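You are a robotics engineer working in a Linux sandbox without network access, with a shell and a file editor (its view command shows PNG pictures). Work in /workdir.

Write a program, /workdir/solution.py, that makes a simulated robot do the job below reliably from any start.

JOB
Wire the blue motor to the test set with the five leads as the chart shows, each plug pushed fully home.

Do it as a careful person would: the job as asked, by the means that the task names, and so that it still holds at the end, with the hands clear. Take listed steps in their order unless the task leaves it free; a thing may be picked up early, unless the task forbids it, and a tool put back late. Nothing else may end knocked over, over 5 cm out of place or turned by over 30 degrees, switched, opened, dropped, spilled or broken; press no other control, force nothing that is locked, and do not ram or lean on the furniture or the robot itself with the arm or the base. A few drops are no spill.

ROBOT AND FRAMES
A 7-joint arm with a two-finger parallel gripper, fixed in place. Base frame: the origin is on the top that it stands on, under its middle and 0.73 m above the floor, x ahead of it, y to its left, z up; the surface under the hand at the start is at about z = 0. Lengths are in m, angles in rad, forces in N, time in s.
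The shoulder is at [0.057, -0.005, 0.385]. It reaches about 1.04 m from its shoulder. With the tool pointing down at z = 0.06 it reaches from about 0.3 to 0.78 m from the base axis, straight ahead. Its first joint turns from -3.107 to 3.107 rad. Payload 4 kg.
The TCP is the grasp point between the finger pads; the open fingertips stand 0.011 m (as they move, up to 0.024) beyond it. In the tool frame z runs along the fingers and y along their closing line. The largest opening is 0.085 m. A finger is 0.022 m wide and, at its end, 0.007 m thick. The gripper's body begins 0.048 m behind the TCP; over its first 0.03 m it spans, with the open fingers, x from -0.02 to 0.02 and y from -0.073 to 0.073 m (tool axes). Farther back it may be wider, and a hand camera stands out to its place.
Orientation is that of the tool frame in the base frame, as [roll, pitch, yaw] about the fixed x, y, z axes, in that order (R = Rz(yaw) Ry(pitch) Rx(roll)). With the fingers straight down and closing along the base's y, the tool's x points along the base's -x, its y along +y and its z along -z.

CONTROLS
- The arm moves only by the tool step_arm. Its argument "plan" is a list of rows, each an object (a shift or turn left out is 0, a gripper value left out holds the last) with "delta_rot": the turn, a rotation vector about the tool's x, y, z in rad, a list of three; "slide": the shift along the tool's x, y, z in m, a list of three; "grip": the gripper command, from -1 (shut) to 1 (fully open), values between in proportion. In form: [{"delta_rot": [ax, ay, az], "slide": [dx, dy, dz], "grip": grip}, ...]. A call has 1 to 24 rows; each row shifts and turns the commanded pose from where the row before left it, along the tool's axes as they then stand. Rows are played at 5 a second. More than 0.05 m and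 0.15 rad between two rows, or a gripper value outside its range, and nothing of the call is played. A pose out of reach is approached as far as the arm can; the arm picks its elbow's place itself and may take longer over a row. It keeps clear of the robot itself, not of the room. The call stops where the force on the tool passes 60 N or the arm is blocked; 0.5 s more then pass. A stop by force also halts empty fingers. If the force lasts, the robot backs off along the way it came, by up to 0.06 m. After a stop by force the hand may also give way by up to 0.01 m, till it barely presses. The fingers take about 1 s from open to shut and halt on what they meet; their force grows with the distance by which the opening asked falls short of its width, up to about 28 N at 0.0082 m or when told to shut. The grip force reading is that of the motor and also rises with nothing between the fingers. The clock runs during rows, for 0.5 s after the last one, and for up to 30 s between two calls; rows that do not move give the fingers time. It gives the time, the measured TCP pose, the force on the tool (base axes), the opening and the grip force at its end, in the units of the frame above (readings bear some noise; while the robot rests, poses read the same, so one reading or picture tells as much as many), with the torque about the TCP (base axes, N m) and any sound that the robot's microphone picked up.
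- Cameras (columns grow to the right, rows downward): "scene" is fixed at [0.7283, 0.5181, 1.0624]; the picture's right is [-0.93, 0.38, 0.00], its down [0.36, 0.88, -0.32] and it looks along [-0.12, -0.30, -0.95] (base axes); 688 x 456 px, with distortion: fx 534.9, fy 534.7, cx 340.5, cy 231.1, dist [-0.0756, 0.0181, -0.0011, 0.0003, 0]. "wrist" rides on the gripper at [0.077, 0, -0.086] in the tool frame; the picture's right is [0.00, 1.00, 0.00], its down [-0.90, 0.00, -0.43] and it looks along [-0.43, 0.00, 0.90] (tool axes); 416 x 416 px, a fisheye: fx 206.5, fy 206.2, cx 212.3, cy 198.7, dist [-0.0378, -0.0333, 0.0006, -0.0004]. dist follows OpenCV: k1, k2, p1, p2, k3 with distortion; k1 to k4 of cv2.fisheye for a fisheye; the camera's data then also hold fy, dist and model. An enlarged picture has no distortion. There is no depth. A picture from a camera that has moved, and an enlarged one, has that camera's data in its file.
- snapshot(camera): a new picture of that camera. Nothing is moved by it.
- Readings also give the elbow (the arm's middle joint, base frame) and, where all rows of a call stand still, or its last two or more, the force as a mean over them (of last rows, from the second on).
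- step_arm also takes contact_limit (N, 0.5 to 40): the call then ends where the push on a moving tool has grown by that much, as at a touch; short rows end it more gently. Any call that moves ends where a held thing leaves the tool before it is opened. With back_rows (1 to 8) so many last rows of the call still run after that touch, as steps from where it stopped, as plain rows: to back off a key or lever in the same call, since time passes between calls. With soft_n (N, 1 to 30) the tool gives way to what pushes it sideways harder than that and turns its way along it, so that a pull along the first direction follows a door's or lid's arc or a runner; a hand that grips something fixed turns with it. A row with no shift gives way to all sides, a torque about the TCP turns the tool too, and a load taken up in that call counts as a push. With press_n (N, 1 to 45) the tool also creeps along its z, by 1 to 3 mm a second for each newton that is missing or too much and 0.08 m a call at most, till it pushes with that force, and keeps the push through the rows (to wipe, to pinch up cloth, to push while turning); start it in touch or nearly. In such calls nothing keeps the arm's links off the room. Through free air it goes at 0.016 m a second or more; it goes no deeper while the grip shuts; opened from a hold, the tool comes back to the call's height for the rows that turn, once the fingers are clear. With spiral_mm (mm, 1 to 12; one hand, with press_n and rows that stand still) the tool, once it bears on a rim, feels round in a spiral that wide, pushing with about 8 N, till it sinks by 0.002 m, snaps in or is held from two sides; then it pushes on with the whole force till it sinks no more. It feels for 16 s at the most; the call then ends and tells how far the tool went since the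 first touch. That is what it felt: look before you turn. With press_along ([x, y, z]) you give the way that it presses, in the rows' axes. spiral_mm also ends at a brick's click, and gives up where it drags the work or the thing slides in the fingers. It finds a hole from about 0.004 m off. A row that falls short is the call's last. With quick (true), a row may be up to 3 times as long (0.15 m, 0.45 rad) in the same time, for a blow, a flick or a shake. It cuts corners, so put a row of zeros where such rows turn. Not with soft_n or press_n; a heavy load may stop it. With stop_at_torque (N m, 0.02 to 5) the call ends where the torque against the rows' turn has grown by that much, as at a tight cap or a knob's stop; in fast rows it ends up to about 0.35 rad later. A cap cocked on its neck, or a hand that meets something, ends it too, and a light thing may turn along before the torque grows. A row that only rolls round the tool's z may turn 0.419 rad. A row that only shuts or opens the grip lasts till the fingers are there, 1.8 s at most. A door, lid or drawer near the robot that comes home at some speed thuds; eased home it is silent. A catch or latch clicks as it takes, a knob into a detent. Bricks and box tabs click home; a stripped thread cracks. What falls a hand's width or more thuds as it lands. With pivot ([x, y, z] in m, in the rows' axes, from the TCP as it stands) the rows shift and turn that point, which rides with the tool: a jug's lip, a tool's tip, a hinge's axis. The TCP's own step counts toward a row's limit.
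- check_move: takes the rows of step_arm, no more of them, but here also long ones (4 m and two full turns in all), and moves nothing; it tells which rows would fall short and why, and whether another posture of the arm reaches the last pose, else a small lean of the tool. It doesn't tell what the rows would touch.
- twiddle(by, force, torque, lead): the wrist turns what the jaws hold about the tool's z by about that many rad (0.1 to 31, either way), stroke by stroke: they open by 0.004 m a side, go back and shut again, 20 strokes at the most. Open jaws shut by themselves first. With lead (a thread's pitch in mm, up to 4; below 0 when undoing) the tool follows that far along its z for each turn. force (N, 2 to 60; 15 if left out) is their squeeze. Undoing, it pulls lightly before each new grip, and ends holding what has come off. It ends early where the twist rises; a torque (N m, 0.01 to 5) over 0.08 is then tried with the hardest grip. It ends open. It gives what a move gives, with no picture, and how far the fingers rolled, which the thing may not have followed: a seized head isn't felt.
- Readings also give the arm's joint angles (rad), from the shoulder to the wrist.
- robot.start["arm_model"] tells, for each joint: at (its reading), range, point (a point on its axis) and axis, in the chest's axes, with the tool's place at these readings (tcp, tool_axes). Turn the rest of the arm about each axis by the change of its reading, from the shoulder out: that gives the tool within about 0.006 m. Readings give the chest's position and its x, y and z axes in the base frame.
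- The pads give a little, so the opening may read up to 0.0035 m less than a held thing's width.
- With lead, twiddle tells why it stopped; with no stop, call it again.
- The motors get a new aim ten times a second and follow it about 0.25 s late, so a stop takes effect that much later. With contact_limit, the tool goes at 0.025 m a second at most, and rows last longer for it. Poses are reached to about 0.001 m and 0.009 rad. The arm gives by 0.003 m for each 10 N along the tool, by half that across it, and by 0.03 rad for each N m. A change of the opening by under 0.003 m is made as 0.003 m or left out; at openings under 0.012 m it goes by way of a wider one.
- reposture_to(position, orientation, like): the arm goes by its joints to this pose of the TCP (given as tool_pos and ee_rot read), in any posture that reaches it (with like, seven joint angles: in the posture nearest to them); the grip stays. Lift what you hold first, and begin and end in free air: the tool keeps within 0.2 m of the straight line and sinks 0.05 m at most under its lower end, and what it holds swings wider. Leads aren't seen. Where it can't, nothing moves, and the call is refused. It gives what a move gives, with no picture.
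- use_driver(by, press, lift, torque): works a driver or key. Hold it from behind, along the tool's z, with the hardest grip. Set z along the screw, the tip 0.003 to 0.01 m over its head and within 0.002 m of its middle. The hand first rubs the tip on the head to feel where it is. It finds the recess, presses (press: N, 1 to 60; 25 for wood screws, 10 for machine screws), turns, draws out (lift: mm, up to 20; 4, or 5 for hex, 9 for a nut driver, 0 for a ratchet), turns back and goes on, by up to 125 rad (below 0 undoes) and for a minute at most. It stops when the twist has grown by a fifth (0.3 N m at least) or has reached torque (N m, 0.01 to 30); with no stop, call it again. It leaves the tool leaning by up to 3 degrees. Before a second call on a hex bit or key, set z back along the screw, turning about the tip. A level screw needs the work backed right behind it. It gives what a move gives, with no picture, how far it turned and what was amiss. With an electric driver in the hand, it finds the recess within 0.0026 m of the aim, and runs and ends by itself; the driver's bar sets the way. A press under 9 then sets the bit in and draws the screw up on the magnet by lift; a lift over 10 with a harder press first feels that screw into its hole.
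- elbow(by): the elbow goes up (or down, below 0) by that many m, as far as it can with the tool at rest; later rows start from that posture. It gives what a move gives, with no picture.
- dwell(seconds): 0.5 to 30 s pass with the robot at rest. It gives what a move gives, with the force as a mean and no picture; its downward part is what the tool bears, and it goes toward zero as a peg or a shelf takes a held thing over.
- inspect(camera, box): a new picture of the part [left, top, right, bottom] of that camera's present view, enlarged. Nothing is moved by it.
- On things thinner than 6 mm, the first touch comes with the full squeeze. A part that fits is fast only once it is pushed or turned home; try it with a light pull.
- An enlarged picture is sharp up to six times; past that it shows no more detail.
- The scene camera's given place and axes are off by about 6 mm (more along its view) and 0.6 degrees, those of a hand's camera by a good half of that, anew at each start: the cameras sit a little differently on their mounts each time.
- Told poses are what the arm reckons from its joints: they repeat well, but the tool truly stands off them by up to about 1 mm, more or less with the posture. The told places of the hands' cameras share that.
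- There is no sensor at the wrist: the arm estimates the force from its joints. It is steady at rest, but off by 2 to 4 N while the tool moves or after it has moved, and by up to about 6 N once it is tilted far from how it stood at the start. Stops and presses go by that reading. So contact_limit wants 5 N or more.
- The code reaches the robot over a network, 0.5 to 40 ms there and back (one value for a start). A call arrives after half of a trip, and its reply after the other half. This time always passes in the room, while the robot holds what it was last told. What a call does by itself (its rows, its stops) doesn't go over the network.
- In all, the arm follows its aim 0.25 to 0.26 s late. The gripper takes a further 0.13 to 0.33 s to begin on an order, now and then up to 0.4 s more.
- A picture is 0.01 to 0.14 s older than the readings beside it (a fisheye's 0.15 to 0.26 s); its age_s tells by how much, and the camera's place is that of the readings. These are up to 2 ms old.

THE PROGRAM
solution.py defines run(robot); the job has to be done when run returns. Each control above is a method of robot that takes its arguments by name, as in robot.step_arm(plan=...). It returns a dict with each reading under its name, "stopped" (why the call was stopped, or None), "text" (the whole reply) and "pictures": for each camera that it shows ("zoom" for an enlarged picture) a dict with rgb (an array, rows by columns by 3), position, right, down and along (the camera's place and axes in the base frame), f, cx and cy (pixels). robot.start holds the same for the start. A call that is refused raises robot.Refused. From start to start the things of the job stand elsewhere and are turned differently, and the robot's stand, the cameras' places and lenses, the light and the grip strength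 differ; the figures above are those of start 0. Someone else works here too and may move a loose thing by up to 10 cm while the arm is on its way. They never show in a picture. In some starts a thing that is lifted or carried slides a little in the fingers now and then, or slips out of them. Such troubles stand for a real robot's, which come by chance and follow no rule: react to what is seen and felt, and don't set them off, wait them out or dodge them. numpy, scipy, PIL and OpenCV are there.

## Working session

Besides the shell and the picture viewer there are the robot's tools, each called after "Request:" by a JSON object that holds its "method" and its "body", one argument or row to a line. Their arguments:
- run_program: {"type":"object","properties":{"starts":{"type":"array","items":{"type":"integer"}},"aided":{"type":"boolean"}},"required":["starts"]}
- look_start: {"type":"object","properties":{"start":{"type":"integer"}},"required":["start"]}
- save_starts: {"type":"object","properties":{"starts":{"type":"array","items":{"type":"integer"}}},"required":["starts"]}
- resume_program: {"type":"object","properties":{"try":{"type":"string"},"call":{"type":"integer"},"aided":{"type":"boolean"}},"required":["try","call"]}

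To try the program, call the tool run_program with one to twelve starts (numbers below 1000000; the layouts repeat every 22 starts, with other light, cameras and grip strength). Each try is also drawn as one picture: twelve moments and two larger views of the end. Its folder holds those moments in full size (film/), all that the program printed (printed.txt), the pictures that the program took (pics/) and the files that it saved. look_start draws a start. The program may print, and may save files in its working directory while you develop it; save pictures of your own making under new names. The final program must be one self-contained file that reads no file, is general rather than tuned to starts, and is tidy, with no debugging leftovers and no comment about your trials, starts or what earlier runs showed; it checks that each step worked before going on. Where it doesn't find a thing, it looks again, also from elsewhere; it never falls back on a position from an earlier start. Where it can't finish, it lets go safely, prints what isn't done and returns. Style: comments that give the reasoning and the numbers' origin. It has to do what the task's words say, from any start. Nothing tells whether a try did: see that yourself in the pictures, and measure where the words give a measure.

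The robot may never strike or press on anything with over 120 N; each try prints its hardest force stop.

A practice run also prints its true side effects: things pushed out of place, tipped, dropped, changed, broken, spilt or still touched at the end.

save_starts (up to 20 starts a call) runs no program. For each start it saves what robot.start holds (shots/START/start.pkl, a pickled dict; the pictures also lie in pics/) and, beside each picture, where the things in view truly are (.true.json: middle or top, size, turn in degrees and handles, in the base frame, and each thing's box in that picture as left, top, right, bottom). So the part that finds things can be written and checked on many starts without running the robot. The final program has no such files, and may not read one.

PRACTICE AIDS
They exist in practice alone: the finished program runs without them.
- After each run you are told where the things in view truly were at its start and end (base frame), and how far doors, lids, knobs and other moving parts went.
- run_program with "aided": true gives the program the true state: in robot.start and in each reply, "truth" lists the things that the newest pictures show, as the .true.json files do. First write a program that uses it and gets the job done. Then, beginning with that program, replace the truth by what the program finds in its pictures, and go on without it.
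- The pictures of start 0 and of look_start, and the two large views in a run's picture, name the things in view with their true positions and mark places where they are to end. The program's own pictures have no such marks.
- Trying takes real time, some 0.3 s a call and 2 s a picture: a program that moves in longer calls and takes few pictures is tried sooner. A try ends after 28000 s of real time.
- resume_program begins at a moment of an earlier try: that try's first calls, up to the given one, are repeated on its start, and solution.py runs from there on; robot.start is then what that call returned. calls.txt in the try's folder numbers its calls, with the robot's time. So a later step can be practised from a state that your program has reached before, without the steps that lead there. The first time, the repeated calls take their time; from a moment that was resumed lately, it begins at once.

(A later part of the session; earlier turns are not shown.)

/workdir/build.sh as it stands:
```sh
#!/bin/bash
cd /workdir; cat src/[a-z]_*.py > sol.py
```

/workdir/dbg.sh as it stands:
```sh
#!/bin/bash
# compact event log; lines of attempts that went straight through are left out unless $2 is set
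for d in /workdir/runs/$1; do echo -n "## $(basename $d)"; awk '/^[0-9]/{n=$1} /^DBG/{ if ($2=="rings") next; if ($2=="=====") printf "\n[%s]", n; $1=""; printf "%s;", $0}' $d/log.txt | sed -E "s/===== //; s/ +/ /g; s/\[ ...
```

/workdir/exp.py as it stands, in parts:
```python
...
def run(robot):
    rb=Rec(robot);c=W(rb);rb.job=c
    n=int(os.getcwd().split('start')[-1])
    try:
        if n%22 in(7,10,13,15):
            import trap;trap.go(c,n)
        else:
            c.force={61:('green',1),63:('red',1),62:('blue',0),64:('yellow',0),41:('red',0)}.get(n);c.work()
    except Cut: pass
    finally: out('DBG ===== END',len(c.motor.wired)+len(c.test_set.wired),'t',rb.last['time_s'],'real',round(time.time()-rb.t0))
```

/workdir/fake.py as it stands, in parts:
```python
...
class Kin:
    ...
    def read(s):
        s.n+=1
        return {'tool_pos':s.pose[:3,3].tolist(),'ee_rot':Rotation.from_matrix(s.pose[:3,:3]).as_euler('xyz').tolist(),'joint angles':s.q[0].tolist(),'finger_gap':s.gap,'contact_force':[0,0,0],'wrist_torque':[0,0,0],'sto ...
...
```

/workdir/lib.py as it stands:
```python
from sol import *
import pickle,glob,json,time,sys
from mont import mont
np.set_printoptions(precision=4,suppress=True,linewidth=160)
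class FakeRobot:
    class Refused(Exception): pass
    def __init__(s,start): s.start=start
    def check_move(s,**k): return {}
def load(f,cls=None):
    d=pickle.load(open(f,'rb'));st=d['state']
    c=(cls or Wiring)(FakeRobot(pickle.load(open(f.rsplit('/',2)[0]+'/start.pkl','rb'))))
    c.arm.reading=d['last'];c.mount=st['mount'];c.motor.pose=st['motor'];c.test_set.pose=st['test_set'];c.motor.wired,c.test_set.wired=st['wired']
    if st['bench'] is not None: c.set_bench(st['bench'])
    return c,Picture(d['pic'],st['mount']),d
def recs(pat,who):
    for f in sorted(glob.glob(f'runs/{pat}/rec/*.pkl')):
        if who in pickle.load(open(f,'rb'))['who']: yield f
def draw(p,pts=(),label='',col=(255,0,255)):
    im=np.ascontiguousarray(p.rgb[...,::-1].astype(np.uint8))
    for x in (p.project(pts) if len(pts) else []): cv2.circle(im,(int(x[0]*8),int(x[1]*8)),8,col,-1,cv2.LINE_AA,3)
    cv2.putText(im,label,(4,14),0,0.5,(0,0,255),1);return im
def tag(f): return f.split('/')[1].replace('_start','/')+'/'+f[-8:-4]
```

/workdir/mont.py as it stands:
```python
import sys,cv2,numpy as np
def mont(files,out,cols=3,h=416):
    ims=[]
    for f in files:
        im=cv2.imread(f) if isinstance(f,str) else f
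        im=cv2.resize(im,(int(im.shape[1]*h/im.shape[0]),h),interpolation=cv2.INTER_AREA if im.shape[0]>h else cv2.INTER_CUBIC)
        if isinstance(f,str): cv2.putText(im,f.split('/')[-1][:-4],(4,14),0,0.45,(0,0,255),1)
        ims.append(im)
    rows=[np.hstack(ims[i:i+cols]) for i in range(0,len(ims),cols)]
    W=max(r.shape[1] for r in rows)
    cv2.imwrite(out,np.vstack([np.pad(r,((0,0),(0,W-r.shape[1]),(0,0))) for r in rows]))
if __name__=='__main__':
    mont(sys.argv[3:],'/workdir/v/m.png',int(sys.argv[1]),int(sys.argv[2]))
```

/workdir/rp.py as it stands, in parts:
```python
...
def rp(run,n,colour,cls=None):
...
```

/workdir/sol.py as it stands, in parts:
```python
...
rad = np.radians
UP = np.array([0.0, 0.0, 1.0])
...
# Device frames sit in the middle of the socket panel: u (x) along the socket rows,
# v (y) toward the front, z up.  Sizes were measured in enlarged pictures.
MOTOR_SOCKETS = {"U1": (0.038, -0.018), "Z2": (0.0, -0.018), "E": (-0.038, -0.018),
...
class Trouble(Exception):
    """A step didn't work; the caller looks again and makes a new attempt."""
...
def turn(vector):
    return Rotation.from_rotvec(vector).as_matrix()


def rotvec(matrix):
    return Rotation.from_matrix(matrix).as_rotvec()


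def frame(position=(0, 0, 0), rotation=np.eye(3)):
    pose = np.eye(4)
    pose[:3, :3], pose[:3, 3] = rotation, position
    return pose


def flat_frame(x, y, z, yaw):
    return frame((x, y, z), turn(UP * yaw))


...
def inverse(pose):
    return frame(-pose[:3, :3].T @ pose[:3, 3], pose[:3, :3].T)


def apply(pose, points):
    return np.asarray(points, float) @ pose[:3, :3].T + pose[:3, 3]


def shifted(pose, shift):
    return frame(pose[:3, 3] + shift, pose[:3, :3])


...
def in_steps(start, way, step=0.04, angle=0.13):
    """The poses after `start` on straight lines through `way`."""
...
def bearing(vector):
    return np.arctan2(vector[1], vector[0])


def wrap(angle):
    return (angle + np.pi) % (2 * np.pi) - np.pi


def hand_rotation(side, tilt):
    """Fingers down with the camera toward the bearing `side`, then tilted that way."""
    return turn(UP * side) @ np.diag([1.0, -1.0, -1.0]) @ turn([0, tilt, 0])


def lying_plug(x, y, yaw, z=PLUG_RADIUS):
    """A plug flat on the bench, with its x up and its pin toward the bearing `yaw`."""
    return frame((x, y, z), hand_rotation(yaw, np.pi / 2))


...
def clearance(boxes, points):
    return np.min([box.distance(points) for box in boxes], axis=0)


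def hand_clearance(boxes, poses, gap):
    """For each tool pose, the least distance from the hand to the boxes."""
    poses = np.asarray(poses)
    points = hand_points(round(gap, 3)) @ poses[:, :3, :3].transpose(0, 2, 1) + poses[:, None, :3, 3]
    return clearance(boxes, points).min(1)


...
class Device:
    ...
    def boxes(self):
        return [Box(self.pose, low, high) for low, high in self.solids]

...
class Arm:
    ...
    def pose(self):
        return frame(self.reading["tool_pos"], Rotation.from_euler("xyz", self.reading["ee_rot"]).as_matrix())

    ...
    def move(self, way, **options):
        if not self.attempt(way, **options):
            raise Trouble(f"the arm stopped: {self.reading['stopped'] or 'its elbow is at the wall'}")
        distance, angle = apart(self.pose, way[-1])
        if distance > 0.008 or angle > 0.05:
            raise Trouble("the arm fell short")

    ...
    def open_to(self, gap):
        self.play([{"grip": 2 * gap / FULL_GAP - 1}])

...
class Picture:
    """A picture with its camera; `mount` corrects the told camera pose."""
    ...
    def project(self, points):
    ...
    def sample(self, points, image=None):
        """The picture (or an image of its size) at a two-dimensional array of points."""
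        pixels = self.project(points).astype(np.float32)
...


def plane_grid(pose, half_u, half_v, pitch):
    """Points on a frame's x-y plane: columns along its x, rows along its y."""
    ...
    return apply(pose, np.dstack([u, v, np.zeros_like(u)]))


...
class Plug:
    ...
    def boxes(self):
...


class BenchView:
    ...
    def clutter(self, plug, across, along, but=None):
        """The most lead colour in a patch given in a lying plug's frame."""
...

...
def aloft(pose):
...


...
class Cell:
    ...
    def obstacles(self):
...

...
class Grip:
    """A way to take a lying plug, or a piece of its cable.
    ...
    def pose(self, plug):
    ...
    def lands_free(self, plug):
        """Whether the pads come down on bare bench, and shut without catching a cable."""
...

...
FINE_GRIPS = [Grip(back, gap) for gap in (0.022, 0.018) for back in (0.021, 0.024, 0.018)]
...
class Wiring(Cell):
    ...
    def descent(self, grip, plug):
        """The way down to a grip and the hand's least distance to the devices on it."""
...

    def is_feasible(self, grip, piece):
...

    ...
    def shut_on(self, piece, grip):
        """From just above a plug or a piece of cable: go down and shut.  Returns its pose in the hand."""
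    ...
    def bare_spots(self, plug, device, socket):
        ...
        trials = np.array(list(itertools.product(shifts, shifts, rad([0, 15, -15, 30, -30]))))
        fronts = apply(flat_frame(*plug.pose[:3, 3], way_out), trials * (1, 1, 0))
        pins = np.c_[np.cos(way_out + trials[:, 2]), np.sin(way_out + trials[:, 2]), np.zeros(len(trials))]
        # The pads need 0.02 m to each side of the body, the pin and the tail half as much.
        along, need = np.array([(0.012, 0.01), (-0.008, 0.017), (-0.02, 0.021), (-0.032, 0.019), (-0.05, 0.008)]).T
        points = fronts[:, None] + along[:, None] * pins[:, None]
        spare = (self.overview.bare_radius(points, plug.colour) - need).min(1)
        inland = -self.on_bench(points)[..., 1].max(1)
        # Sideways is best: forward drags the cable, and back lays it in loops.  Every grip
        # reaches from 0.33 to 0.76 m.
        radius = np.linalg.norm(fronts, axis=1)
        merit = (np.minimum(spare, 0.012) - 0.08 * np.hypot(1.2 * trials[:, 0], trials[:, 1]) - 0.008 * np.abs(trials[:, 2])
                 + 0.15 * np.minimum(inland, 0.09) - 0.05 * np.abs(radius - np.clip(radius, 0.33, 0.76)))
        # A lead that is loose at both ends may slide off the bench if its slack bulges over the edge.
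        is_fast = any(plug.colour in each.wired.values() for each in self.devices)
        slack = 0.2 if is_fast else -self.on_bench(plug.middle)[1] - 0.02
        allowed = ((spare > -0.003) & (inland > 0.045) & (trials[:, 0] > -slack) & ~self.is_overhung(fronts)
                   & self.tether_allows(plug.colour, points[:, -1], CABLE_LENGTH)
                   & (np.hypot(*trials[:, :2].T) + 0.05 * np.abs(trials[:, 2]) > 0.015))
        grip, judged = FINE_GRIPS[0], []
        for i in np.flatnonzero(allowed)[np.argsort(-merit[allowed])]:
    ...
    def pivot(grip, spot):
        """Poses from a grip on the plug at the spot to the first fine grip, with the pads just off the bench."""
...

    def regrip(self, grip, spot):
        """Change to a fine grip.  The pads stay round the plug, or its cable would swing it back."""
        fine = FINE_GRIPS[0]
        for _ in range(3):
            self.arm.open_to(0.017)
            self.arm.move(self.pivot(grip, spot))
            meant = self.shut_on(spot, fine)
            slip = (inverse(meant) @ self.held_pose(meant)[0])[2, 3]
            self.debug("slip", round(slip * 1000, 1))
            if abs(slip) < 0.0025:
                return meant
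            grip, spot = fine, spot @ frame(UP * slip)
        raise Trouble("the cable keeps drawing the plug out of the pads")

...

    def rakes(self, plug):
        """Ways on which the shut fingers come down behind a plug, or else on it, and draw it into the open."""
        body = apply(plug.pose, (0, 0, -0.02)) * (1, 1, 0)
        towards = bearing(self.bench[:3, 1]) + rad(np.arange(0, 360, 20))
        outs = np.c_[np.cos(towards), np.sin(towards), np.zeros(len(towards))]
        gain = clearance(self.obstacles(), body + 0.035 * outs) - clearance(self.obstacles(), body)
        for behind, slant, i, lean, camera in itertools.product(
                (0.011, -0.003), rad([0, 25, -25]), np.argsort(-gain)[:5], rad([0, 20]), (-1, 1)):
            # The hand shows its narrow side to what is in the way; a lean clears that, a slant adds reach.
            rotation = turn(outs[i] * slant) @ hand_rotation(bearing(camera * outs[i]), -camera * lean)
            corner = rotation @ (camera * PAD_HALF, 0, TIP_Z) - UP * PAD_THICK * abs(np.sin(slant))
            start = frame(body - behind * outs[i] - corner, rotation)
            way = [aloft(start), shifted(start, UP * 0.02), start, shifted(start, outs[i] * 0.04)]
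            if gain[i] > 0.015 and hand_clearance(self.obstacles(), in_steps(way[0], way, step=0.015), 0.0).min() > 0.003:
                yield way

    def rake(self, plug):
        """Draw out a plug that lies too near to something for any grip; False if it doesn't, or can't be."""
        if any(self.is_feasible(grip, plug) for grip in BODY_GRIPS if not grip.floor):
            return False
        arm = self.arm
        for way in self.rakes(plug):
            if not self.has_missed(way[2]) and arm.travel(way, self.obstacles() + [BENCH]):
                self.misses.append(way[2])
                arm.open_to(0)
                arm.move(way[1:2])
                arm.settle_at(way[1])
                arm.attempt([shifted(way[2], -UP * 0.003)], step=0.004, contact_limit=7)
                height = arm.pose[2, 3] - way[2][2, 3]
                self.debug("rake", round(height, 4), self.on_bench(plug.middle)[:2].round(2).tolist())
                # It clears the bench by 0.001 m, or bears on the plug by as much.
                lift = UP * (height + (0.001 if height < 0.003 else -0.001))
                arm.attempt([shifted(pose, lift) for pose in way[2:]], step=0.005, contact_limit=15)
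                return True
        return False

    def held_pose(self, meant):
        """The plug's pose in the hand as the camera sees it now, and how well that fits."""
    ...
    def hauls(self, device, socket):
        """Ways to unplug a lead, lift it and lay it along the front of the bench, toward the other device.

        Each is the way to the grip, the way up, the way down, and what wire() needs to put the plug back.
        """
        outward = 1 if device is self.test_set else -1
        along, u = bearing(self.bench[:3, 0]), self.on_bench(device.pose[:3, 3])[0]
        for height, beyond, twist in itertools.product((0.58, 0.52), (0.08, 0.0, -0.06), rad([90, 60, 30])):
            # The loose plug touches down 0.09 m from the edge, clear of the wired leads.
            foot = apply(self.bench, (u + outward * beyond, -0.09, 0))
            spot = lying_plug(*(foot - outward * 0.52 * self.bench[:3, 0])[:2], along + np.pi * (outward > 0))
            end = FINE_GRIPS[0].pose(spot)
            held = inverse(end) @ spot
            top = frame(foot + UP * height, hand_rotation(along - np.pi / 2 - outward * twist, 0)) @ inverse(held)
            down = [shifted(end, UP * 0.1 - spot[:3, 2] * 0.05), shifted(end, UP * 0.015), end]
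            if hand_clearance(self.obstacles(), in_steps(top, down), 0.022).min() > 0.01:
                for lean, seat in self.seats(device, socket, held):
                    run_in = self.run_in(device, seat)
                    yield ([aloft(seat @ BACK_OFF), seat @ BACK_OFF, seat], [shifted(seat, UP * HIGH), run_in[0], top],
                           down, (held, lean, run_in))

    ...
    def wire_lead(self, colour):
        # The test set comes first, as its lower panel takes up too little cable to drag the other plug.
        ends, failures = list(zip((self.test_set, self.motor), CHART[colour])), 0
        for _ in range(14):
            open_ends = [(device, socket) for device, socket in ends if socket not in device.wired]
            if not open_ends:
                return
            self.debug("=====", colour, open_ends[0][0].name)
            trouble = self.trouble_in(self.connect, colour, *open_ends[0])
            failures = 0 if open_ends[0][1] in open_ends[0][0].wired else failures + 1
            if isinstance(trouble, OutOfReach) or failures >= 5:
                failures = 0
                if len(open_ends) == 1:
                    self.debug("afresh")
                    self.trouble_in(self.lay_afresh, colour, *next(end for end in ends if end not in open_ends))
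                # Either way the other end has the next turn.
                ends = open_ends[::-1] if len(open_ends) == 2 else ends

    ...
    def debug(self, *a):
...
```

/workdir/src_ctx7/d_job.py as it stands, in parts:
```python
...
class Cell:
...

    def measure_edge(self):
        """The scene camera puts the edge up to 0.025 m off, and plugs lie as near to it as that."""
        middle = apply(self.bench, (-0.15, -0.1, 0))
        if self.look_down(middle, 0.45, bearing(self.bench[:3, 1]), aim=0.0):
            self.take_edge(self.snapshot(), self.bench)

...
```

```bash
cd /workdir; grep -h "^DBG rake" runs/018_start28/log.txt; cat > ed.py <<'E'
class F:
    def __init__(s,n): s.p=next(iter(__import__('glob').glob(f'/workdir/src/{n}_*.py')));s.s=open(s.p).read()
    def sub(s,a,b):
        assert s.s.count(a)==1,(s.s.count(a),a)
        s.s=s.s.replace(a,b);s.save();return s
    def cut(s,a,b,new):
        assert s.s.count(a)==1,(s.s.count(a),a)
        i=s.s.index(a);j=s.s.index(b,i) if b else len(s.s)
        s.s=s.s[:i]+new+s.s[j:];s.save();return s
    def save(s): open(s.p,'w').write(s.s)
E
python - <<'E'
from ed import F
e=F('e')
e.cut('    def rakes(','    def rake(','''    def rakes(self, plug):
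        """Ways on which the shut fingers come down behind a plug and draw it into the open."""
        body = apply(plug.pose, (0, 0, -0.02)) * (1, 1, 0)
        towards = bearing(self.bench[:3, 1]) + rad(np.arange(0, 360, 20))
        outs = np.c_[np.cos(towards), np.sin(towards), np.zeros(len(towards))]
        gain = clearance(self.obstacles(), body + 0.035 * outs) - clearance(self.obstacles(), body)
        for slant, i, lean, camera, behind in itertools.product(
                rad([0, 25, -25]), np.argsort(-gain)[:5], rad([0, 15, 30]), (-1, 1), (0.01, 0.013, 0.017)):
            # The hand shows its narrow side to what is in the way; a lean clears that, a slant adds reach.
            rotation = turn(outs[i] * slant) @ hand_rotation(bearing(camera * outs[i]), -camera * lean)
            corner = rotation @ (camera * PAD_HALF, 0, TIP_Z) - UP * PAD_THICK * abs(np.sin(slant))
            start = frame(body - behind * outs[i] - corner, rotation)
            way = [aloft(start), shifted(start, UP * 0.02), start, shifted(start, outs[i] * (behind + 0.035))]
            if (gain[i] > 0.015 and hand_clearance(plug.boxes(), in_steps(way[1], way[2:3], step=0.004), 0.0).min() > 0.0015
                    and hand_clearance(self.obstacles(), in_steps(way[0], way, step=0.015), 0.0).min() > 0.003):
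                yield way

''')
e.sub('''                # It clears the bench by 0.001 m, or bears on the plug by as much.''','''                # It clears the bench by 0.001 m; if it has landed on the lead, it bears on that by as much.''')
e.cut('''        fine = FINE_GRIPS[0]
        for _ in range(3):''','''        raise Trouble("the cable keeps''','''        fine, creep = FINE_GRIPS[0], 0.0
        for count in range(5):
            self.arm.open_to(0.017)
            self.arm.move(self.pivot(grip, spot))
            meant = self.shut_on(spot, fine)
            slip = (inverse(meant) @ self.held_pose(meant)[0])[2, 3]
            self.debug("slip", round(slip * 1000, 1))
            if -0.0028 < slip < 0.0035:
                return meant
            # A bent cable walks the plug by about the same way each time that the pads open; allow for that.
            creep += 0.8 * slip * (count > 0)
            grip, spot = fine, spot @ frame(UP * (slip + (creep - last if count else 0.0)))
            last = creep
''')
E
echo
```

```text
DBG rake -0.0004 [-0.34, -0.16]
```

```bash
cd /workdir; python - <<'E'
from ed import F
e=F('e')
e.cut('''        fine, creep = FINE_GRIPS[0], 0.0''','''        raise Trouble("the cable keeps''','''        fine, before = FINE_GRIPS[0], None
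        for _ in range(5):
            self.arm.open_to(0.017)
            self.arm.move(self.pivot(grip, spot))
            meant = self.shut_on(spot, fine)
            slip = (inverse(meant) @ self.held_pose(meant)[0])[2, 3]
            self.debug("slip", round(slip * 1000, 1))
            if -0.0028 < slip < 0.0035:
                return meant
            # A bent cable walks the plug by about the same way each time that the pads open.
            found = spot @ frame(UP * slip)
            walk = 0.0 if before is None else (inverse(before) @ found)[2, 3]
            grip, spot, before = fine, found @ frame(UP * 0.8 * walk), found
''')
e.sub('''        # Sideways is best: forward drags the cable, and back lays it in loops.  Every grip
        # reaches from 0.33 to 0.76 m.
        radius = np.linalg.norm(fronts, axis=1)
        merit = (np.minimum(spare, 0.012) - 0.08 * np.hypot(1.2 * trials[:, 0], trials[:, 1]) - 0.008 * np.abs(trials[:, 2])
''','''        # Sideways is best: forward drags the cable, and back lays it in loops.  But a plug that is
        # turned springs back unless the bend behind it is drawn out.  Every grip reaches from 0.33 to 0.76 m.
        ahead = trials[:, 0] - 0.08 * np.clip(abs(wrap(plug.yaw - way_out)) - rad(25), 0, 1)
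        radius = np.linalg.norm(fronts, axis=1)
        merit = (np.minimum(spare, 0.012) - 0.08 * np.hypot(1.2 * ahead, trials[:, 1]) - 0.008 * np.abs(trials[:, 2])
''')
e.sub('''        for height, beyond, twist in itertools.product((0.58, 0.52), (0.08, 0.0, -0.06), rad([90, 60, 30])):''','''        for height, span, beyond, twist in itertools.product((0.58, 0.52), (0.61, 0.53), (0.1, 0.03, -0.04), rad([90, 60, 30])):''')
e.sub("outward * 0.52 * self.bench","outward * span * self.bench")
e.sub("down = [shifted(end, UP * 0.1 - spot[:3, 2] * 0.05), shifted(end, UP * 0.015), end]","down = [shifted(end, UP * 0.08 - spot[:3, 2] * 0.1), shifted(end, UP * 0.015 - spot[:3, 2] * 0.01), end]")
e.sub("failures >= 5","failures >= 7").sub("for _ in range(14):","for _ in range(18):")
E
./build.sh; for s in 31 33 62 63 64 65; do ./dbg.sh 022_start$s; done | cut -c1-210; cat runs/022_*/log.txt | awk '/^DBG hop/{h++; if ($3>3) {n[h>4?5:h]++; h=0}} /^DBG push/{p[$3]++} END {for (k in n) printf "hops %s: %d; ",k,n[k]; for (k in p) printf "%s %d; ",k,p[k]}'
```

```text
## 022_start31
[370] blue set; rough[.11,-.14]; !! the fingers landed on something;
[409] blue set; rough[.11,-.14]; !! the fingers landed on something;
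[437] blue set; rough[.11,-.14]; !! the fingers landed on something;
[474] blue set; rough[.09,-.12]; slip -.9; over 3.5 5.9; hop .7; hop .4; hop 5.0; push T -13.3;
[694] END 10 t 970.0 real 1064;
## 022_start33
[119] black motor; !! the arm stopped: the arm was blocked (arm near the robots body);
[136] black motor; rough[-.45,-.18]; slip 3.6; slip -.0; !! the arm stopped: stopped in row 7: the held thing left the tool;
[211] yellow set; over 3.6 6.8; hop .8; hop .2; hop .9; hop .1; hop 5.6; push T -12.3;
[498] red set; rake -.0019 [.11,-.21];
[575] red motor; rough[-.41,-.21];
[662] END 10 t 955.1 real 1123;
## 022_start62
[130] black motor; rough[-.39,-.2];
[399] blue motor; rough[-.41,-.15];
[484] FORCED; drawn T [1.9,-.8,-1.9] .0127;
[552] blue motor; noroute [(1,0,1000,107)]; rough[-.22,-.07]; slip .0; over -.2 5.3; hop 5.8; push T -13.1;
[710] END 10 t 1074.1 real 1305;
## 022_start63
[129] black motor; rough[-.43,-.17];
[161] black motor; rough[-.43,-.15];
[229] yellow set; noroute [(1,0,24,102)]; rough[.22,-.05]; !! the arm stopped: stopped in row 6: the held thing left the tool;
[266] yellow set; noroute [(1,0,21,100)]; rough[.21,-.07]; slip 1.6; over 6.8 6.5; hop .4; hop .2; hop 4.4; push T -17.6;
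[446] blue set; rough[.07,-.14]; slip 7.8; slip 9.4; slip 7.4; !! the cable keeps drawing the plug out of the pads;
[499] blue set; rough[.07,-.14]; slip 3.9; slip 7.6; slip 8.9; !! the cable keeps drawing the plug out of the pads;
[543] blue set; rough[.1,-.16]; slip 4.2; slip 7.0; slip 7.2; !! the cable keeps drawing the plug out of the pads;
[625] blue motor; rough[-.46,-.23];
[750] FORCED; drawn T [2.4,.8,-.5] .0127;
[880] END 10 t 1329.2 real 1537;
## 022_start64
[80] black set; rough[.2,-.17]; !! the fingers landed on something;
[168] black motor; rough[-.44,-.18];
[287] FORCED; drawn T [-.7,.6,2.3] .0139;
[487] blue set; rough[.11,-.14]; !! the fingers landed on something;
[518] blue set; rough[.11,-.14]; slip 4.7; slip -1.2; !! the arm stopped: stopped in row 8: the held thing left the tool;
[558] blue set; rough[.09,-.12];
[765] END 10 t 1064.9 real 1272;
## 022_start65
[124] black motor; rough[-.44,-.18];
[300] green set; rough[.1,-.08];
[334] green set; over -.7 5.7; hop 1.1; hop 5.4; push T -11.5;
[637] END 10 t 916.8 real 985;
hops 1: 78; hops 2: 1; hops 3: 5; hops 5: 1; True 85; 
```

```bash
cd /workdir; cat > t.py <<'E'
from lib import *
import re
ims=[]
for run in sorted(glob.glob('runs/022_*')):
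    L=open(run+'/log.txt').read().split('\n')
    for i,l in enumerate(L):
        if 'landed on something' in l:
            r=next(x for x in L[i::-1] if x.startswith(('DBG rough','DBG ====')));pic=next(x for x in L[i::-1] if ' pic ' in x)
            f=run+'/rec/%04d.pkl'%int(pic.split()[0]);c,p,d=load(f)
            z=float(re.search(r'p \[[^,]*, [^,]*, ([^\]]*)\]',L[i-1]).group(1));g=eval(r[10:r.index(']')+1]);G=Grip(*g[:4],bool(g[4]),g[5])
            T=min([t for t in d['truth'] if 'plug' in t['name']],key=lambda t:np.linalg.norm(p.project(t['centre'])-p.rgb.shape[0]/2))
            print(tag(f),g,'high by %.1f'%(1000*(z-G.pose(lying_plug(0,0,0))[2,3])),T['centre'][2],re.search(r'F \[[^\]]*\]',L[i-1]).group(0))
            ims.append(draw(p,(),tag(f)))
mont(ims,'v/m.png',8,170)
E
python t.py
```

```text
022/30/0356 [0.015, 0.018, 0.0, 0.0, 0.0, 0.004] high by -0.3 0.011 F [-0.1, 0.4, 3.6]
022/30/0630 [0.023, 0.018, 0.0, 0.0, 0.0, 0.004] high by -0.6 0.006 F [-0.8, -0.1, 2.0]Traceback (most recent call last):
  File "/workdir/t.py", line 10, in <module>
    z=float(re.search(r'p \[[^,]*, [^,]*, ([^\]]*)\]',L[i-1]).group(1));g=eval(r[10:r.index(']')+1]);G=Grip(*g[:4],bool(g[4]),g[5])
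                                                                                    ~~~~~~~^^^^^
ValueError: substring not found
```

View /workdir/v/m.png

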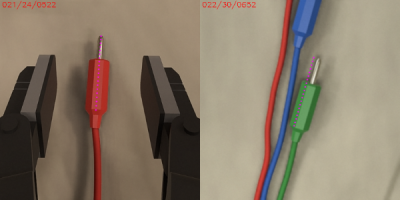

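```bash
cd /workdir; python - <<'E'
s=open('t.py').read()
s=s.replace("g=eval(r[10:r.index(']')+1]);G=Grip(*g[:4],bool(g[4]),g[5])","g=eval(r[10:r.index(']')+1]) if 'rough' in r and 'regrip' not in L[i-1] else 'regrip' if 'rough' in r else 'fine';G=FINE_GRIPS[0] if isinstance(g,str) else Grip(*g[:4],bool(g[4]),g[5])")
open('t.py','w').write(s)
E
python t.py
```

```text
022/30/0356 regrip high by 3.5 0.011 F [-0.1, 0.4, 3.6]
022/30/0630 regrip high by 3.2 0.006 F [-0.8, -0.1, 2.0]
022/30/1163 fine high by 3.5 0.009 F [0.7, 0.0, 3.8]
022/31/0403 [0.015, 0.018, 0.349, -0.209, 0.0, 0.0] high by 3.4 0.006 F [-0.9, 1.3, 1.6]
022/31/0431 [0.023, 0.018, 0.349, -0.209, 0.0, 0.0] high by 3.0 0.006 F [-0.1, -1.2, 2.4]
022/31/0459 regrip high by 3.3 0.006 F [-3.2, 1.8, 1.2]
022/64/0096 regrip high by 3.3 0.006 F [-0.5, -1.6, 4.6]
022/64/0511 [0.015, 0.018, 0.349, -0.209, 0.0, 0.0] high by 3.0 0.006 F [-1.7, -0.6, 2.0]
```

View /workdir/v/m.png

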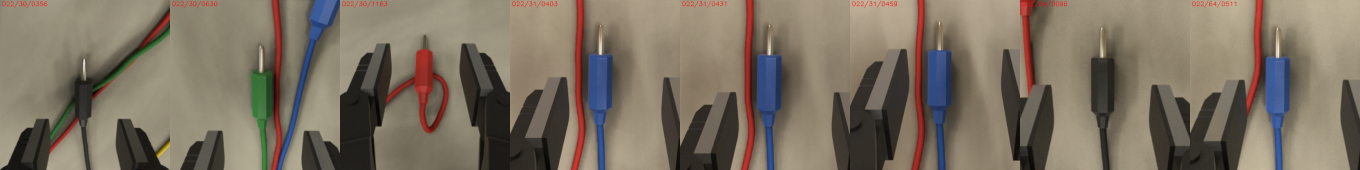

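```bash
cd /workdir; cat > t.py <<'E'
from fake import *
for run,n in(('022_start31',370),('022_start64',487)):
    c,plug=rp(run,n,'blue');v=plug.view
    print([round(float(v.clutter(plug.pose,[y],np.linspace(-.02,-.01,5),but='blue')),2) for y in np.arange(.005,.018,.001)],[round(float(v.clutter(plug.pose,[-y],np.linspace(-.02,-.01,5),but='blue')),2) for y in np.arange(.005,.018,.001)])
    for g in (Grip(.015,.018,.349,-.209),Grip(.015,.018,.349,0,False,.0045),Grip(.015,.018,0,0,False,.0045)): print(g.lands_free(plug),c.is_feasible(g,plug),round(c.descent(g,plug.pose)[1],3),end='; ')
    print()
E
python t.py
```

```text
[0.0, 0.0, 0.0, 0.0, 0.0, 0.0, 0.0, 0.0, 0.0, 0.0, 0.0, 0.0, 0.0] [0.0, 0.0, 0.0, 0.0, 0.0, 1.0, 1.0, 1.0, 1.0, 0.17, 0.0, 0.0, 0.0]
False True 0.019; False False 0.001; False False 0.007; 
[0.0, 0.0, 0.0, 0.0, 0.0, 0.0, 0.0, 0.0, 0.0, 0.0, 0.0, 0.0, 0.0] [0.0, 0.0, 0.0, 0.0, 0.0, 1.0, 1.0, 1.0, 1.0, 1.0, 1.0, 0.94, 0.0]
False True 0.019; False False 0.002; False False 0.008; 
```

```bash
cd /workdir; python - <<'E'
from ed import F
e=F('e')
e.sub("TILTS = ((0, False), (20, False), (0, True), (20, True), (35, False), (48, False), (35, True))","TILTS = ((0, False), (20, False), (0, True), (20, True), (35, False), (10, False), (48, False), (35, True))")
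E
./build.sh; cat > t.py <<'E'
from lib import *
ims=[]
for run in('021_start29','021_start54','021_start37','021_start35'):
    f=next(recs(run,'measure_edge'));c,p,d=load(f)
    sc=Picture(c.robot.start['pictures']['scene'],np.eye(4));dev=c.test_set if '35' in run else c.motor
    g=plane_grid(c.bench@frame((-.15,-.22,.002)),.42,.22,.0016)[::-1]
    im=np.ascontiguousarray(sc.sample(g)[...,::-1].astype(np.uint8));cv2.putText(im,run[9:],(4,14),0,.5,(0,0,255),1);ims.append(im)
    M=inverse(dev.pose)
    print(run,'base in dev',apply(M,(0,0,0))[:2].round(2),'tilt',np.degrees(rotvec(dev.pose[:3,:3].T@flat_frame(0,0,0,bearing(dev.pose[:3,0]))[:3,:3]))[:2].round(1),'dz %.1f'%(1000*(dev.pose[2,3]-dev.height)),[(t['name'][:3],apply(M,t['centre'])[:2].round(2).tolist()) for t in c.robot.start['truth'] if t['name'] in('black plug','blue plug')])
cv2.imwrite('v/m.png',np.vstack([np.hstack(ims[i:i+2]) for i in (0,2)]))
E
python t.py
```

```text
021_start29 base in dev [-0.26 -0.26] tilt [-0.1 -0.1] dz -0.1 [('bla', [0.41, 0.08]), ('blu', [0.36, 0.11]), ('blu', [-0.26, 0.08])]
021_start54 base in dev [-0.39 -0.16] tilt [0.  0.1] dz -0.2 [('bla', [0.41, 0.05]), ('bla', [-0.2, -0.0]), ('blu', [0.49, 0.13]), ('blu', [-0.12, 0.15])]
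021_start37 base in dev [-0.39 -0.12] tilt [-0.2 -0.1] dz 0.0 [('bla', [0.43, 0.08]), ('bla', [-0.17, -0.02]), ('blu', [0.38, 0.11]), ('blu', [-0.24, 0.16])]
021_start35 base in dev [-0.61 -0.15] tilt [-0.1  0.2] dz 3.2 [('bla', [0.24, -0.02]), ('bla', [-0.37, 0.11]), ('blu', [0.12, 0.12]), ('blu', [-0.49, 0.12])]
```

View /workdir/v/m.png

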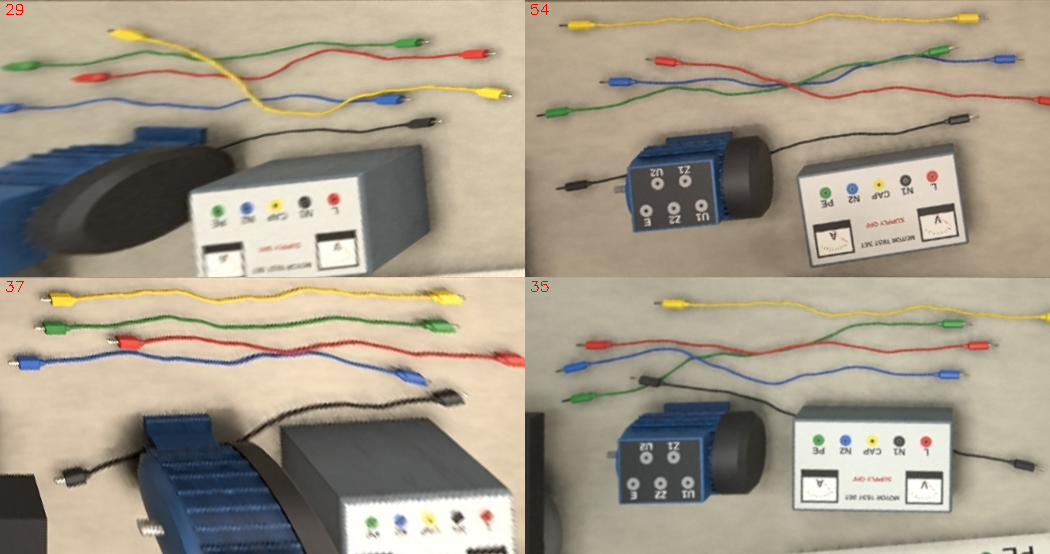

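```bash
cd /workdir; ls runs | tr '\n' ' ' | cut -c1-50; ls runs/021_start35; for d in runs/019_* runs/020_*; do echo "## $d $(grep -h '^DBG \(pull\|ended\|hold\|no haul\)' $d/log.txt | sed -E 's/DBG (pull)? ?//; s/ +/ /g; s/\[ /[/' | tr '\n' ';' | cut -c1-420)"; done; grep -h "^DBG" runs/021_start37/log.txt | sed -E 's/DBG //; s/ +/ /g' | tr '\n' ';' | cut -c1-900;echo;  grep -h "^DBG" runs/021_start54/log.txt | sed -E 's/DBG //; s/ +/ /g' | tr '\n' ';' | cut -c1-500; echo; grep -h "^DBG" runs/021_start35/log.txt | sed -E 's/DBG //; s/ +/ /g' | tr '\n' ';' | cut -c1-400
```

```text
003_start0 004_start2 005_start0 006_start0 007_st
calls.txt
film
film.png
log.txt
pics
printed.txt
rec
solution.py
start.pkl
## runs/019_start29 
## runs/019_start32 
## runs/019_start35 hold dict_values([0.015, 0.018, np.float64(0.6108652381980153), np.float64(0.20943951023931956), True, 0.0]) 0.0 0;[-10 14 19] 7 12.7;[-9 15 21] 13 12.7;[-8 15 22] 24 12.7;[-7 16 24] 26 12.7;[-6 16 24] 26 12.7;[-5 16 24] 13 12.7;ended False 13 0.0127;
## runs/019_start37 
## runs/019_start51 
## runs/019_start54 
## runs/019_start57 hold dict_values([0.015, 0.018, np.float64(0.6108652381980153), np.float64(0.20943951023931956), True, 0.0]) 0.0 0;[-7 22 13] 7 13.2;[-5 23 14] 11 12.7;[-4 23 15] 12 13.5;[-3 23 16] 18 13.2;[-2 23 14] 7 13.2;ended False 7 0.0132;
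## runs/019_start59 no haul;no haul;
## runs/019_start76 hold dict_values([0.015, 0.018, np.float64(0.3490658503988659), np.float64(0.0), False, 0.0]) 0.0 0;no haul;
## runs/019_start79 hold dict_values([0.015, 0.018, np.float64(0.3490658503988659), np.float64(0.0), False, 0.0]) 0.0 0;[17 5 7] 7 12.8;[17 6 8] 14 13.2;[16 7 7] 5 13.2;ended False 5 0.0132;
## runs/020_start29 
## runs/020_start35 no haul;
## runs/020_start37 
## runs/020_start51 no haul;no haul;
## runs/020_start54 
## runs/020_start59 no haul;hold dict_values([0.008, 0.018, np.float64(0.3490658503988659), np.float64(-0.20943951023931956), False, 0.0]) 0.0 40;[26 25 38] 8 12.9;[26 26 40] 12 13.2;ended True 2 0.0;
## runs/020_start76 hold dict_values([0.015, 0.018, np.float64(0.3490658503988659), np.float64(0.20943951023931956), False, 0.0]) 0.0 0;no haul;
## runs/020_start79 hold dict_values([0.0, 0.013, np.float64(0.3490658503988659), 0.0, False, 0.0]) 0.055600000000000004 40;[20 1 1] 8 2.7;[20 2 1] 13 2.7;[19 3 1] 16 2.7;[18 5 0] 17 2.7;ended False 3 0.0027;
travel True;up [-4 -2 -6] [-10 -8 -9] 10.8;up [-3 1 -4] [-15 -5 -19] 11.5;up [2 1 0] [-11 -3 -20] 11.3;up [ 2 -1 -1] [ -8 -6 -20] 11.3;swing [3 4 4] [ 2 -2 -25] 11.3;swing [ 1 -1 3] [ -1 -1 -20] 11.3;swing [-2 -1 1] [ -6 -2 -18] 11.3;swing [-1 -2 1] [-10 -8 -16] 11.3;swing [ 0 -1 0] [ -8 -10 -18] 11.3;down [ 0 0 -1] [ -8 -12 -18] 10.8;down [1 1 3] [ -7 -10 -9] 10.8;down [0 0 1] [ -9 -8 -10] 10.8;down [2 2 8] [-4 -2 13] 10.3;back [ 7 -11 6] [ 12 -22 21] 11.3;back [ 1 -7 7] [ 10 -29 30] 11.3;back [ 1 -4 7] [ 1 -32 35] 10.8;back STOP [ 3 -6 11] [ 1 -4 -10] 10.8;===== END 0 t 140.9 real 162;

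travel True;up [-3 -2 -6] [ -6 -6 -10] 10.8;up [-2 2 -5] [-11 -6 -19] 11.5;up [ 2 2 -1] [ -6 0 -24] 11.2;up [ 1 5 -3] [ -6 -5 -25] 11.5;swing [ 0 6 -3] [ -6 0 -21] 12.1;swing [-2 4 -4] [ -4 1 -18] 12.4;swing STOP [-6 4 -9] [ -3 -3 -20] 12.4;===== END 0 t 129.5 real 140;

shove 90 15;v 0.08 True [-1 3 -2];v 0.065 True [ 1 16 -2];v 0.05 True [ 14 21 -10];v 0.035 False [ 0 2 -2];===== END 0 t 127.2 real 126;
```

```bash
cd /workdir; wc -l src/*.py; cat exp.py; cat trap.py; cat build.sh
```

```text
  462 src/a_base.py
  215 src/b_see.py
  254 src/c_plugs.py
  255 src/d_job.py
  599 src/e_job.py
 1785 total
from sol import *
from rec import *
np.set_printoptions(precision=4,suppress=True,linewidth=200)
class W(Wiring):
    def debug(s,tag,*a):
        a=list(a)
        if len(a)>1 and getattr(a[-1],'shape',0)==(4,4):
            if tag=='over': d=(inverse(a[-2])@a[-1])[:3,3]
            else: d=a[-1][:3,3]-a[-2][:3,3]
            a[-2:]=[np.round(d*1000,1)]
        if a and isinstance(a[0],dict): a[0]=[round(float(v),3) for v in a[0].values()]
        out('DBG',tag,*a)
        if tag=='=====' and s.robot.n>1150: raise Cut()
    force=None
    def wire_lead(s,colour):
        if s.force and s.force[0]==colour:
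            dev=s.devices[s.force[1]];sock=CHART[colour][1-s.force[1]];s.force=None
            for _ in range(3):
                if sock not in dev.wired: s.debug('=====',colour,dev.name);s.trouble_in(s.connect,colour,dev,sock)
            if sock in dev.wired:
                s.debug('===== FORCED');s.trouble_in(s.lay_afresh,colour,dev,sock)
                s.rise();s.robot.snapshot(camera='scene')
        super().wire_lead(colour)
class Cut(Exception): pass
def run(robot):
    rb=Rec(robot);c=W(rb);rb.job=c
    n=int(os.getcwd().split('start')[-1])
    try:
        if n%22 in(7,10,13,15):
            import trap;trap.go(c,n)
        else:
            c.force={61:('green',1),63:('red',1),62:('blue',0),64:('yellow',0),41:('red',0)}.get(n);c.work()
    except Cut: pass
    finally: out('DBG ===== END',len(c.motor.wired)+len(c.test_set.wired),'t',rb.last['time_s'],'real',round(time.time()-rb.t0))
from sol import *
from rec import out
def shot(c,dev,half=.2):
    p=Picture(c.robot.start['pictures']['scene'],np.eye(4))
    px=p.project(apply(dev.pose,[(x,y,z) for x in(-half,half) for y in(-.14,.14) for z in(-dev.height,0)]))
    lo=np.maximum(px.min(0),0);hi=np.minimum(px.max(0),(687,455))
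    c.robot.inspect(camera='scene',box=np.r_[lo,hi].astype(int).tolist())
def about(pose,point,vec):
    return pose@frame(point)@frame(rotation=turn(vec))@frame(-np.array(point))@inverse(pose)
def shaft_ways(c,roll,swing,pitch=rad(13)):
    M=c.motor.pose
    R=turn(M[:3,0]*roll)@hand_rotation(bearing(-M[:3,0]),0)
    g=frame(apply(M,(-.100,0,-.0785))-R@(0,0,.004),R)
    foot=(.052,0,-.138);heel=(.105,0,-.133)
    def at(p,s):
        A=about(M,foot,(0,min(p,rad(5.4)),0));M1=A@M
        B=about(M1,heel,(0,max(0,p-rad(5.4)),0));H=apply(M1,heel)
        return about(frame(),H,UP*s)@B@A@g
    up=[at(p,0) for p in np.linspace(0,pitch,5)[1:]]
    sw=[at(pitch,s) for s in np.linspace(0,swing,6)[1:]]
    dn=[at(p,swing) for p in np.linspace(pitch,0,5)[1:]]
    P=apply(about(frame(),apply(M,heel),UP*swing)@M,(.034,0,0))
    back=[about(frame(),P,-UP*s)@dn[-1] for s in np.linspace(0,swing,6)[1:]]
    return g,up,sw,dn,back
def finish(c,dev):
    c.rise();c.look_down(dev.pose[:3,3]+c.bench[:3,1]*.1,.35,bearing(c.bench[:3,1]));c.snapshot();shot(c,dev,.3)
def lift(c,roll,swing):
    arm=c.arm;g,up,sw,dn,back=shaft_ways(c,roll,swing)
    pre=g@frame((0,0,-.045));way=[aloft(pre),pre,g]+up+sw+dn+back
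    ok=arm.travel(way,STAND+c.backdrop+[BENCH]);out('DBG travel',ok)
    if not ok: return
    arm.open_to(.03);arm.move([pre]);arm.rest();c.snapshot()
    arm.attempt([g],step=.005,contact_limit=10);arm.settle_at(g);arm.open_to(0);arm.rest()
    for name,w in(('up',up),('swing',sw),('down',dn),('back',back)):
        for p in w:
            ok=arm.attempt([p],step=.004,angle=.03)
            out('DBG',name,'' if ok else 'STOP',np.round((arm.pose[:3,3]-p[:3,3])*1000).astype(int),np.round(arm.force).astype(int),round(arm.gap*1000,1))
            if not ok or arm.gap<.008: break
        shot(c,c.motor)
        if not ok or arm.gap<.008: break
    arm.open_to(.03);arm.attempt([arm.pose@frame((0,0,-.04))]);finish(c,c.motor)
def haul(c,plug,dev,pts,limit,lay=False):
    """pts: where the held plug goes, in dev's frame at bench level"""
    arm=c.arm;T=dev.pose@frame((0,0,-dev.height));why=[];arm.open_to(.02)
    for grip,piece,back in itertools.islice(c.holds(plug),14):
        down=c.descent(grip,piece.pose)[0];g=down[-1];off=g[:3,3]-piece.pose[:3,3]
        for yaw,tip in ([(0,0),(-20,0)] if lay else [(y,t) for t in (0,40) for y in (0,40,-40,80)]):
            way=[shifted(g,UP*.012)]
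            for i,p in enumerate(pts):
                part=(i+1)/len(pts);R=turn(UP*rad(yaw)*part)@turn(-piece.pose[:3,1]*rad(-tip)*part)
                way.append(frame(apply(T,p)+R@off+UP*.004*(not lay),R@g[:3,:3]))
            cl=hand_clearance(c.obstacles(),in_steps(way[0],way),.013).min();m=arm.best_merit(down+way,c.obstacles()+[BENCH]) if cl>.002 else None
            why.append((round(cl,3),m and round(m,2)))
            if m and m>.1 and arm.travel(down+way,c.obstacles()+[BENCH]): break
        else: continue
        break
    else:
        out('DBG no haul',str(why[:16]).replace('np.float64',''));return False
    out('DBG hold',np.round(list(vars(grip).values()),2),back,yaw,tip)
    c.pick_up((piece if back else c.look_again(plug,grip)).pose,grip);c.trail+=way
    if lay:
        arm.attempt(way[:-1],step=.01,contact_limit=15);c.lower(way[-1]);c.let_go();return True
    k=0;F=0
    for p in in_steps(arm.pose,way,step=.02 if F<5 else .01,angle=.2):
        ok=arm.attempt([p],step=.005);F=np.linalg.norm(arm.force)
        if F>5: out('DBG pull',(apply(inverse(T),arm.pose[:3,3]-R@off)*100).round().astype(int),int(F),round(arm.gap*1000,1));k+=1
        if F>5 and k%2: shot(c,dev,.3)
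        if not ok or F>limit or arm.gap<.002: break
    out('DBG ended',ok,int(F),arm.gap)
    shot(c,dev,.3);c.recover();return True
def shove(c,u,d):
    arm=c.arm;T=c.test_set.pose@frame((0,0,-.07));arm.open_to(0)
    for side in (90,0,180,-90):
      for tilt in (0,15,30):
        R=turn(T[:3,1]*-rad(tilt))@turn(T[:3,0]*rad(-20))@hand_rotation(bearing(T[:3,0])+rad(side),0)
        at=lambda v,z=.045:frame(apply(T,(u,v,z))-R@(0,0,TIP_Z),R)
        way=[aloft(at(.10)),at(.10),at(.08-d)]
        if arm.travel(way,STAND+[arm.wall,BENCH]): break
      else: continue
      break
    out('DBG shove',side,tilt);arm.move(way[1:2])
    for v in np.arange(.08,.08-d,-.015):
        ok=arm.attempt([at(v)],step=.004);out('DBG v',round(v,3),ok,np.round(arm.force).astype(int))
        if not ok or np.linalg.norm(arm.force)>40: break
    arm.attempt([at(v+.02)]);c.rise()
def go(c,n):
    c.survey();c.measure_edge();go2(c,n)
def go2(c,n):
    if n%22==13:
        c.look_down(c.test_set.pose[:3,3]+c.bench[:3,0]*.1,.35,bearing(c.bench[:3,1]));c.snapshot();shot(c,c.test_set,.3)
        shove(c,{35:.10,57:.03}[n],{35:.075,57:.06}[n])
        c.look_down(c.test_set.pose[:3,3]+c.bench[:3,0]*.1,.35,bearing(c.bench[:3,1]));c.snapshot();shot(c,c.test_set,.3)
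    elif n in(29,54,37): c.arm.open_to(.02);lift(c,rad(-55),rad(35))
    else:
        shot(c,c.motor)
        plug=c.find_plug('black',c.motor);u=apply(inverse(c.motor.pose),plug.pose[:3,3])
        out('DBG near plug',u.round(3))
        haul(c,plug,c.motor,[(u[0]+.03,.06,.025),(u[0]+.03,.085,.0065)],20,lay=True);c.rise()
        plug=c.find_plug('black',c.test_set);shot(c,c.motor)
        haul(c,plug,c.motor,[(.38,.13,.08),(.36,.18,.22),(.32,.2,.38),(.28,.2,.53)],12);finish(c,c.motor)
#!/bin/bash
cd /workdir; cat src/[a-z]_*.py > sol.py
```

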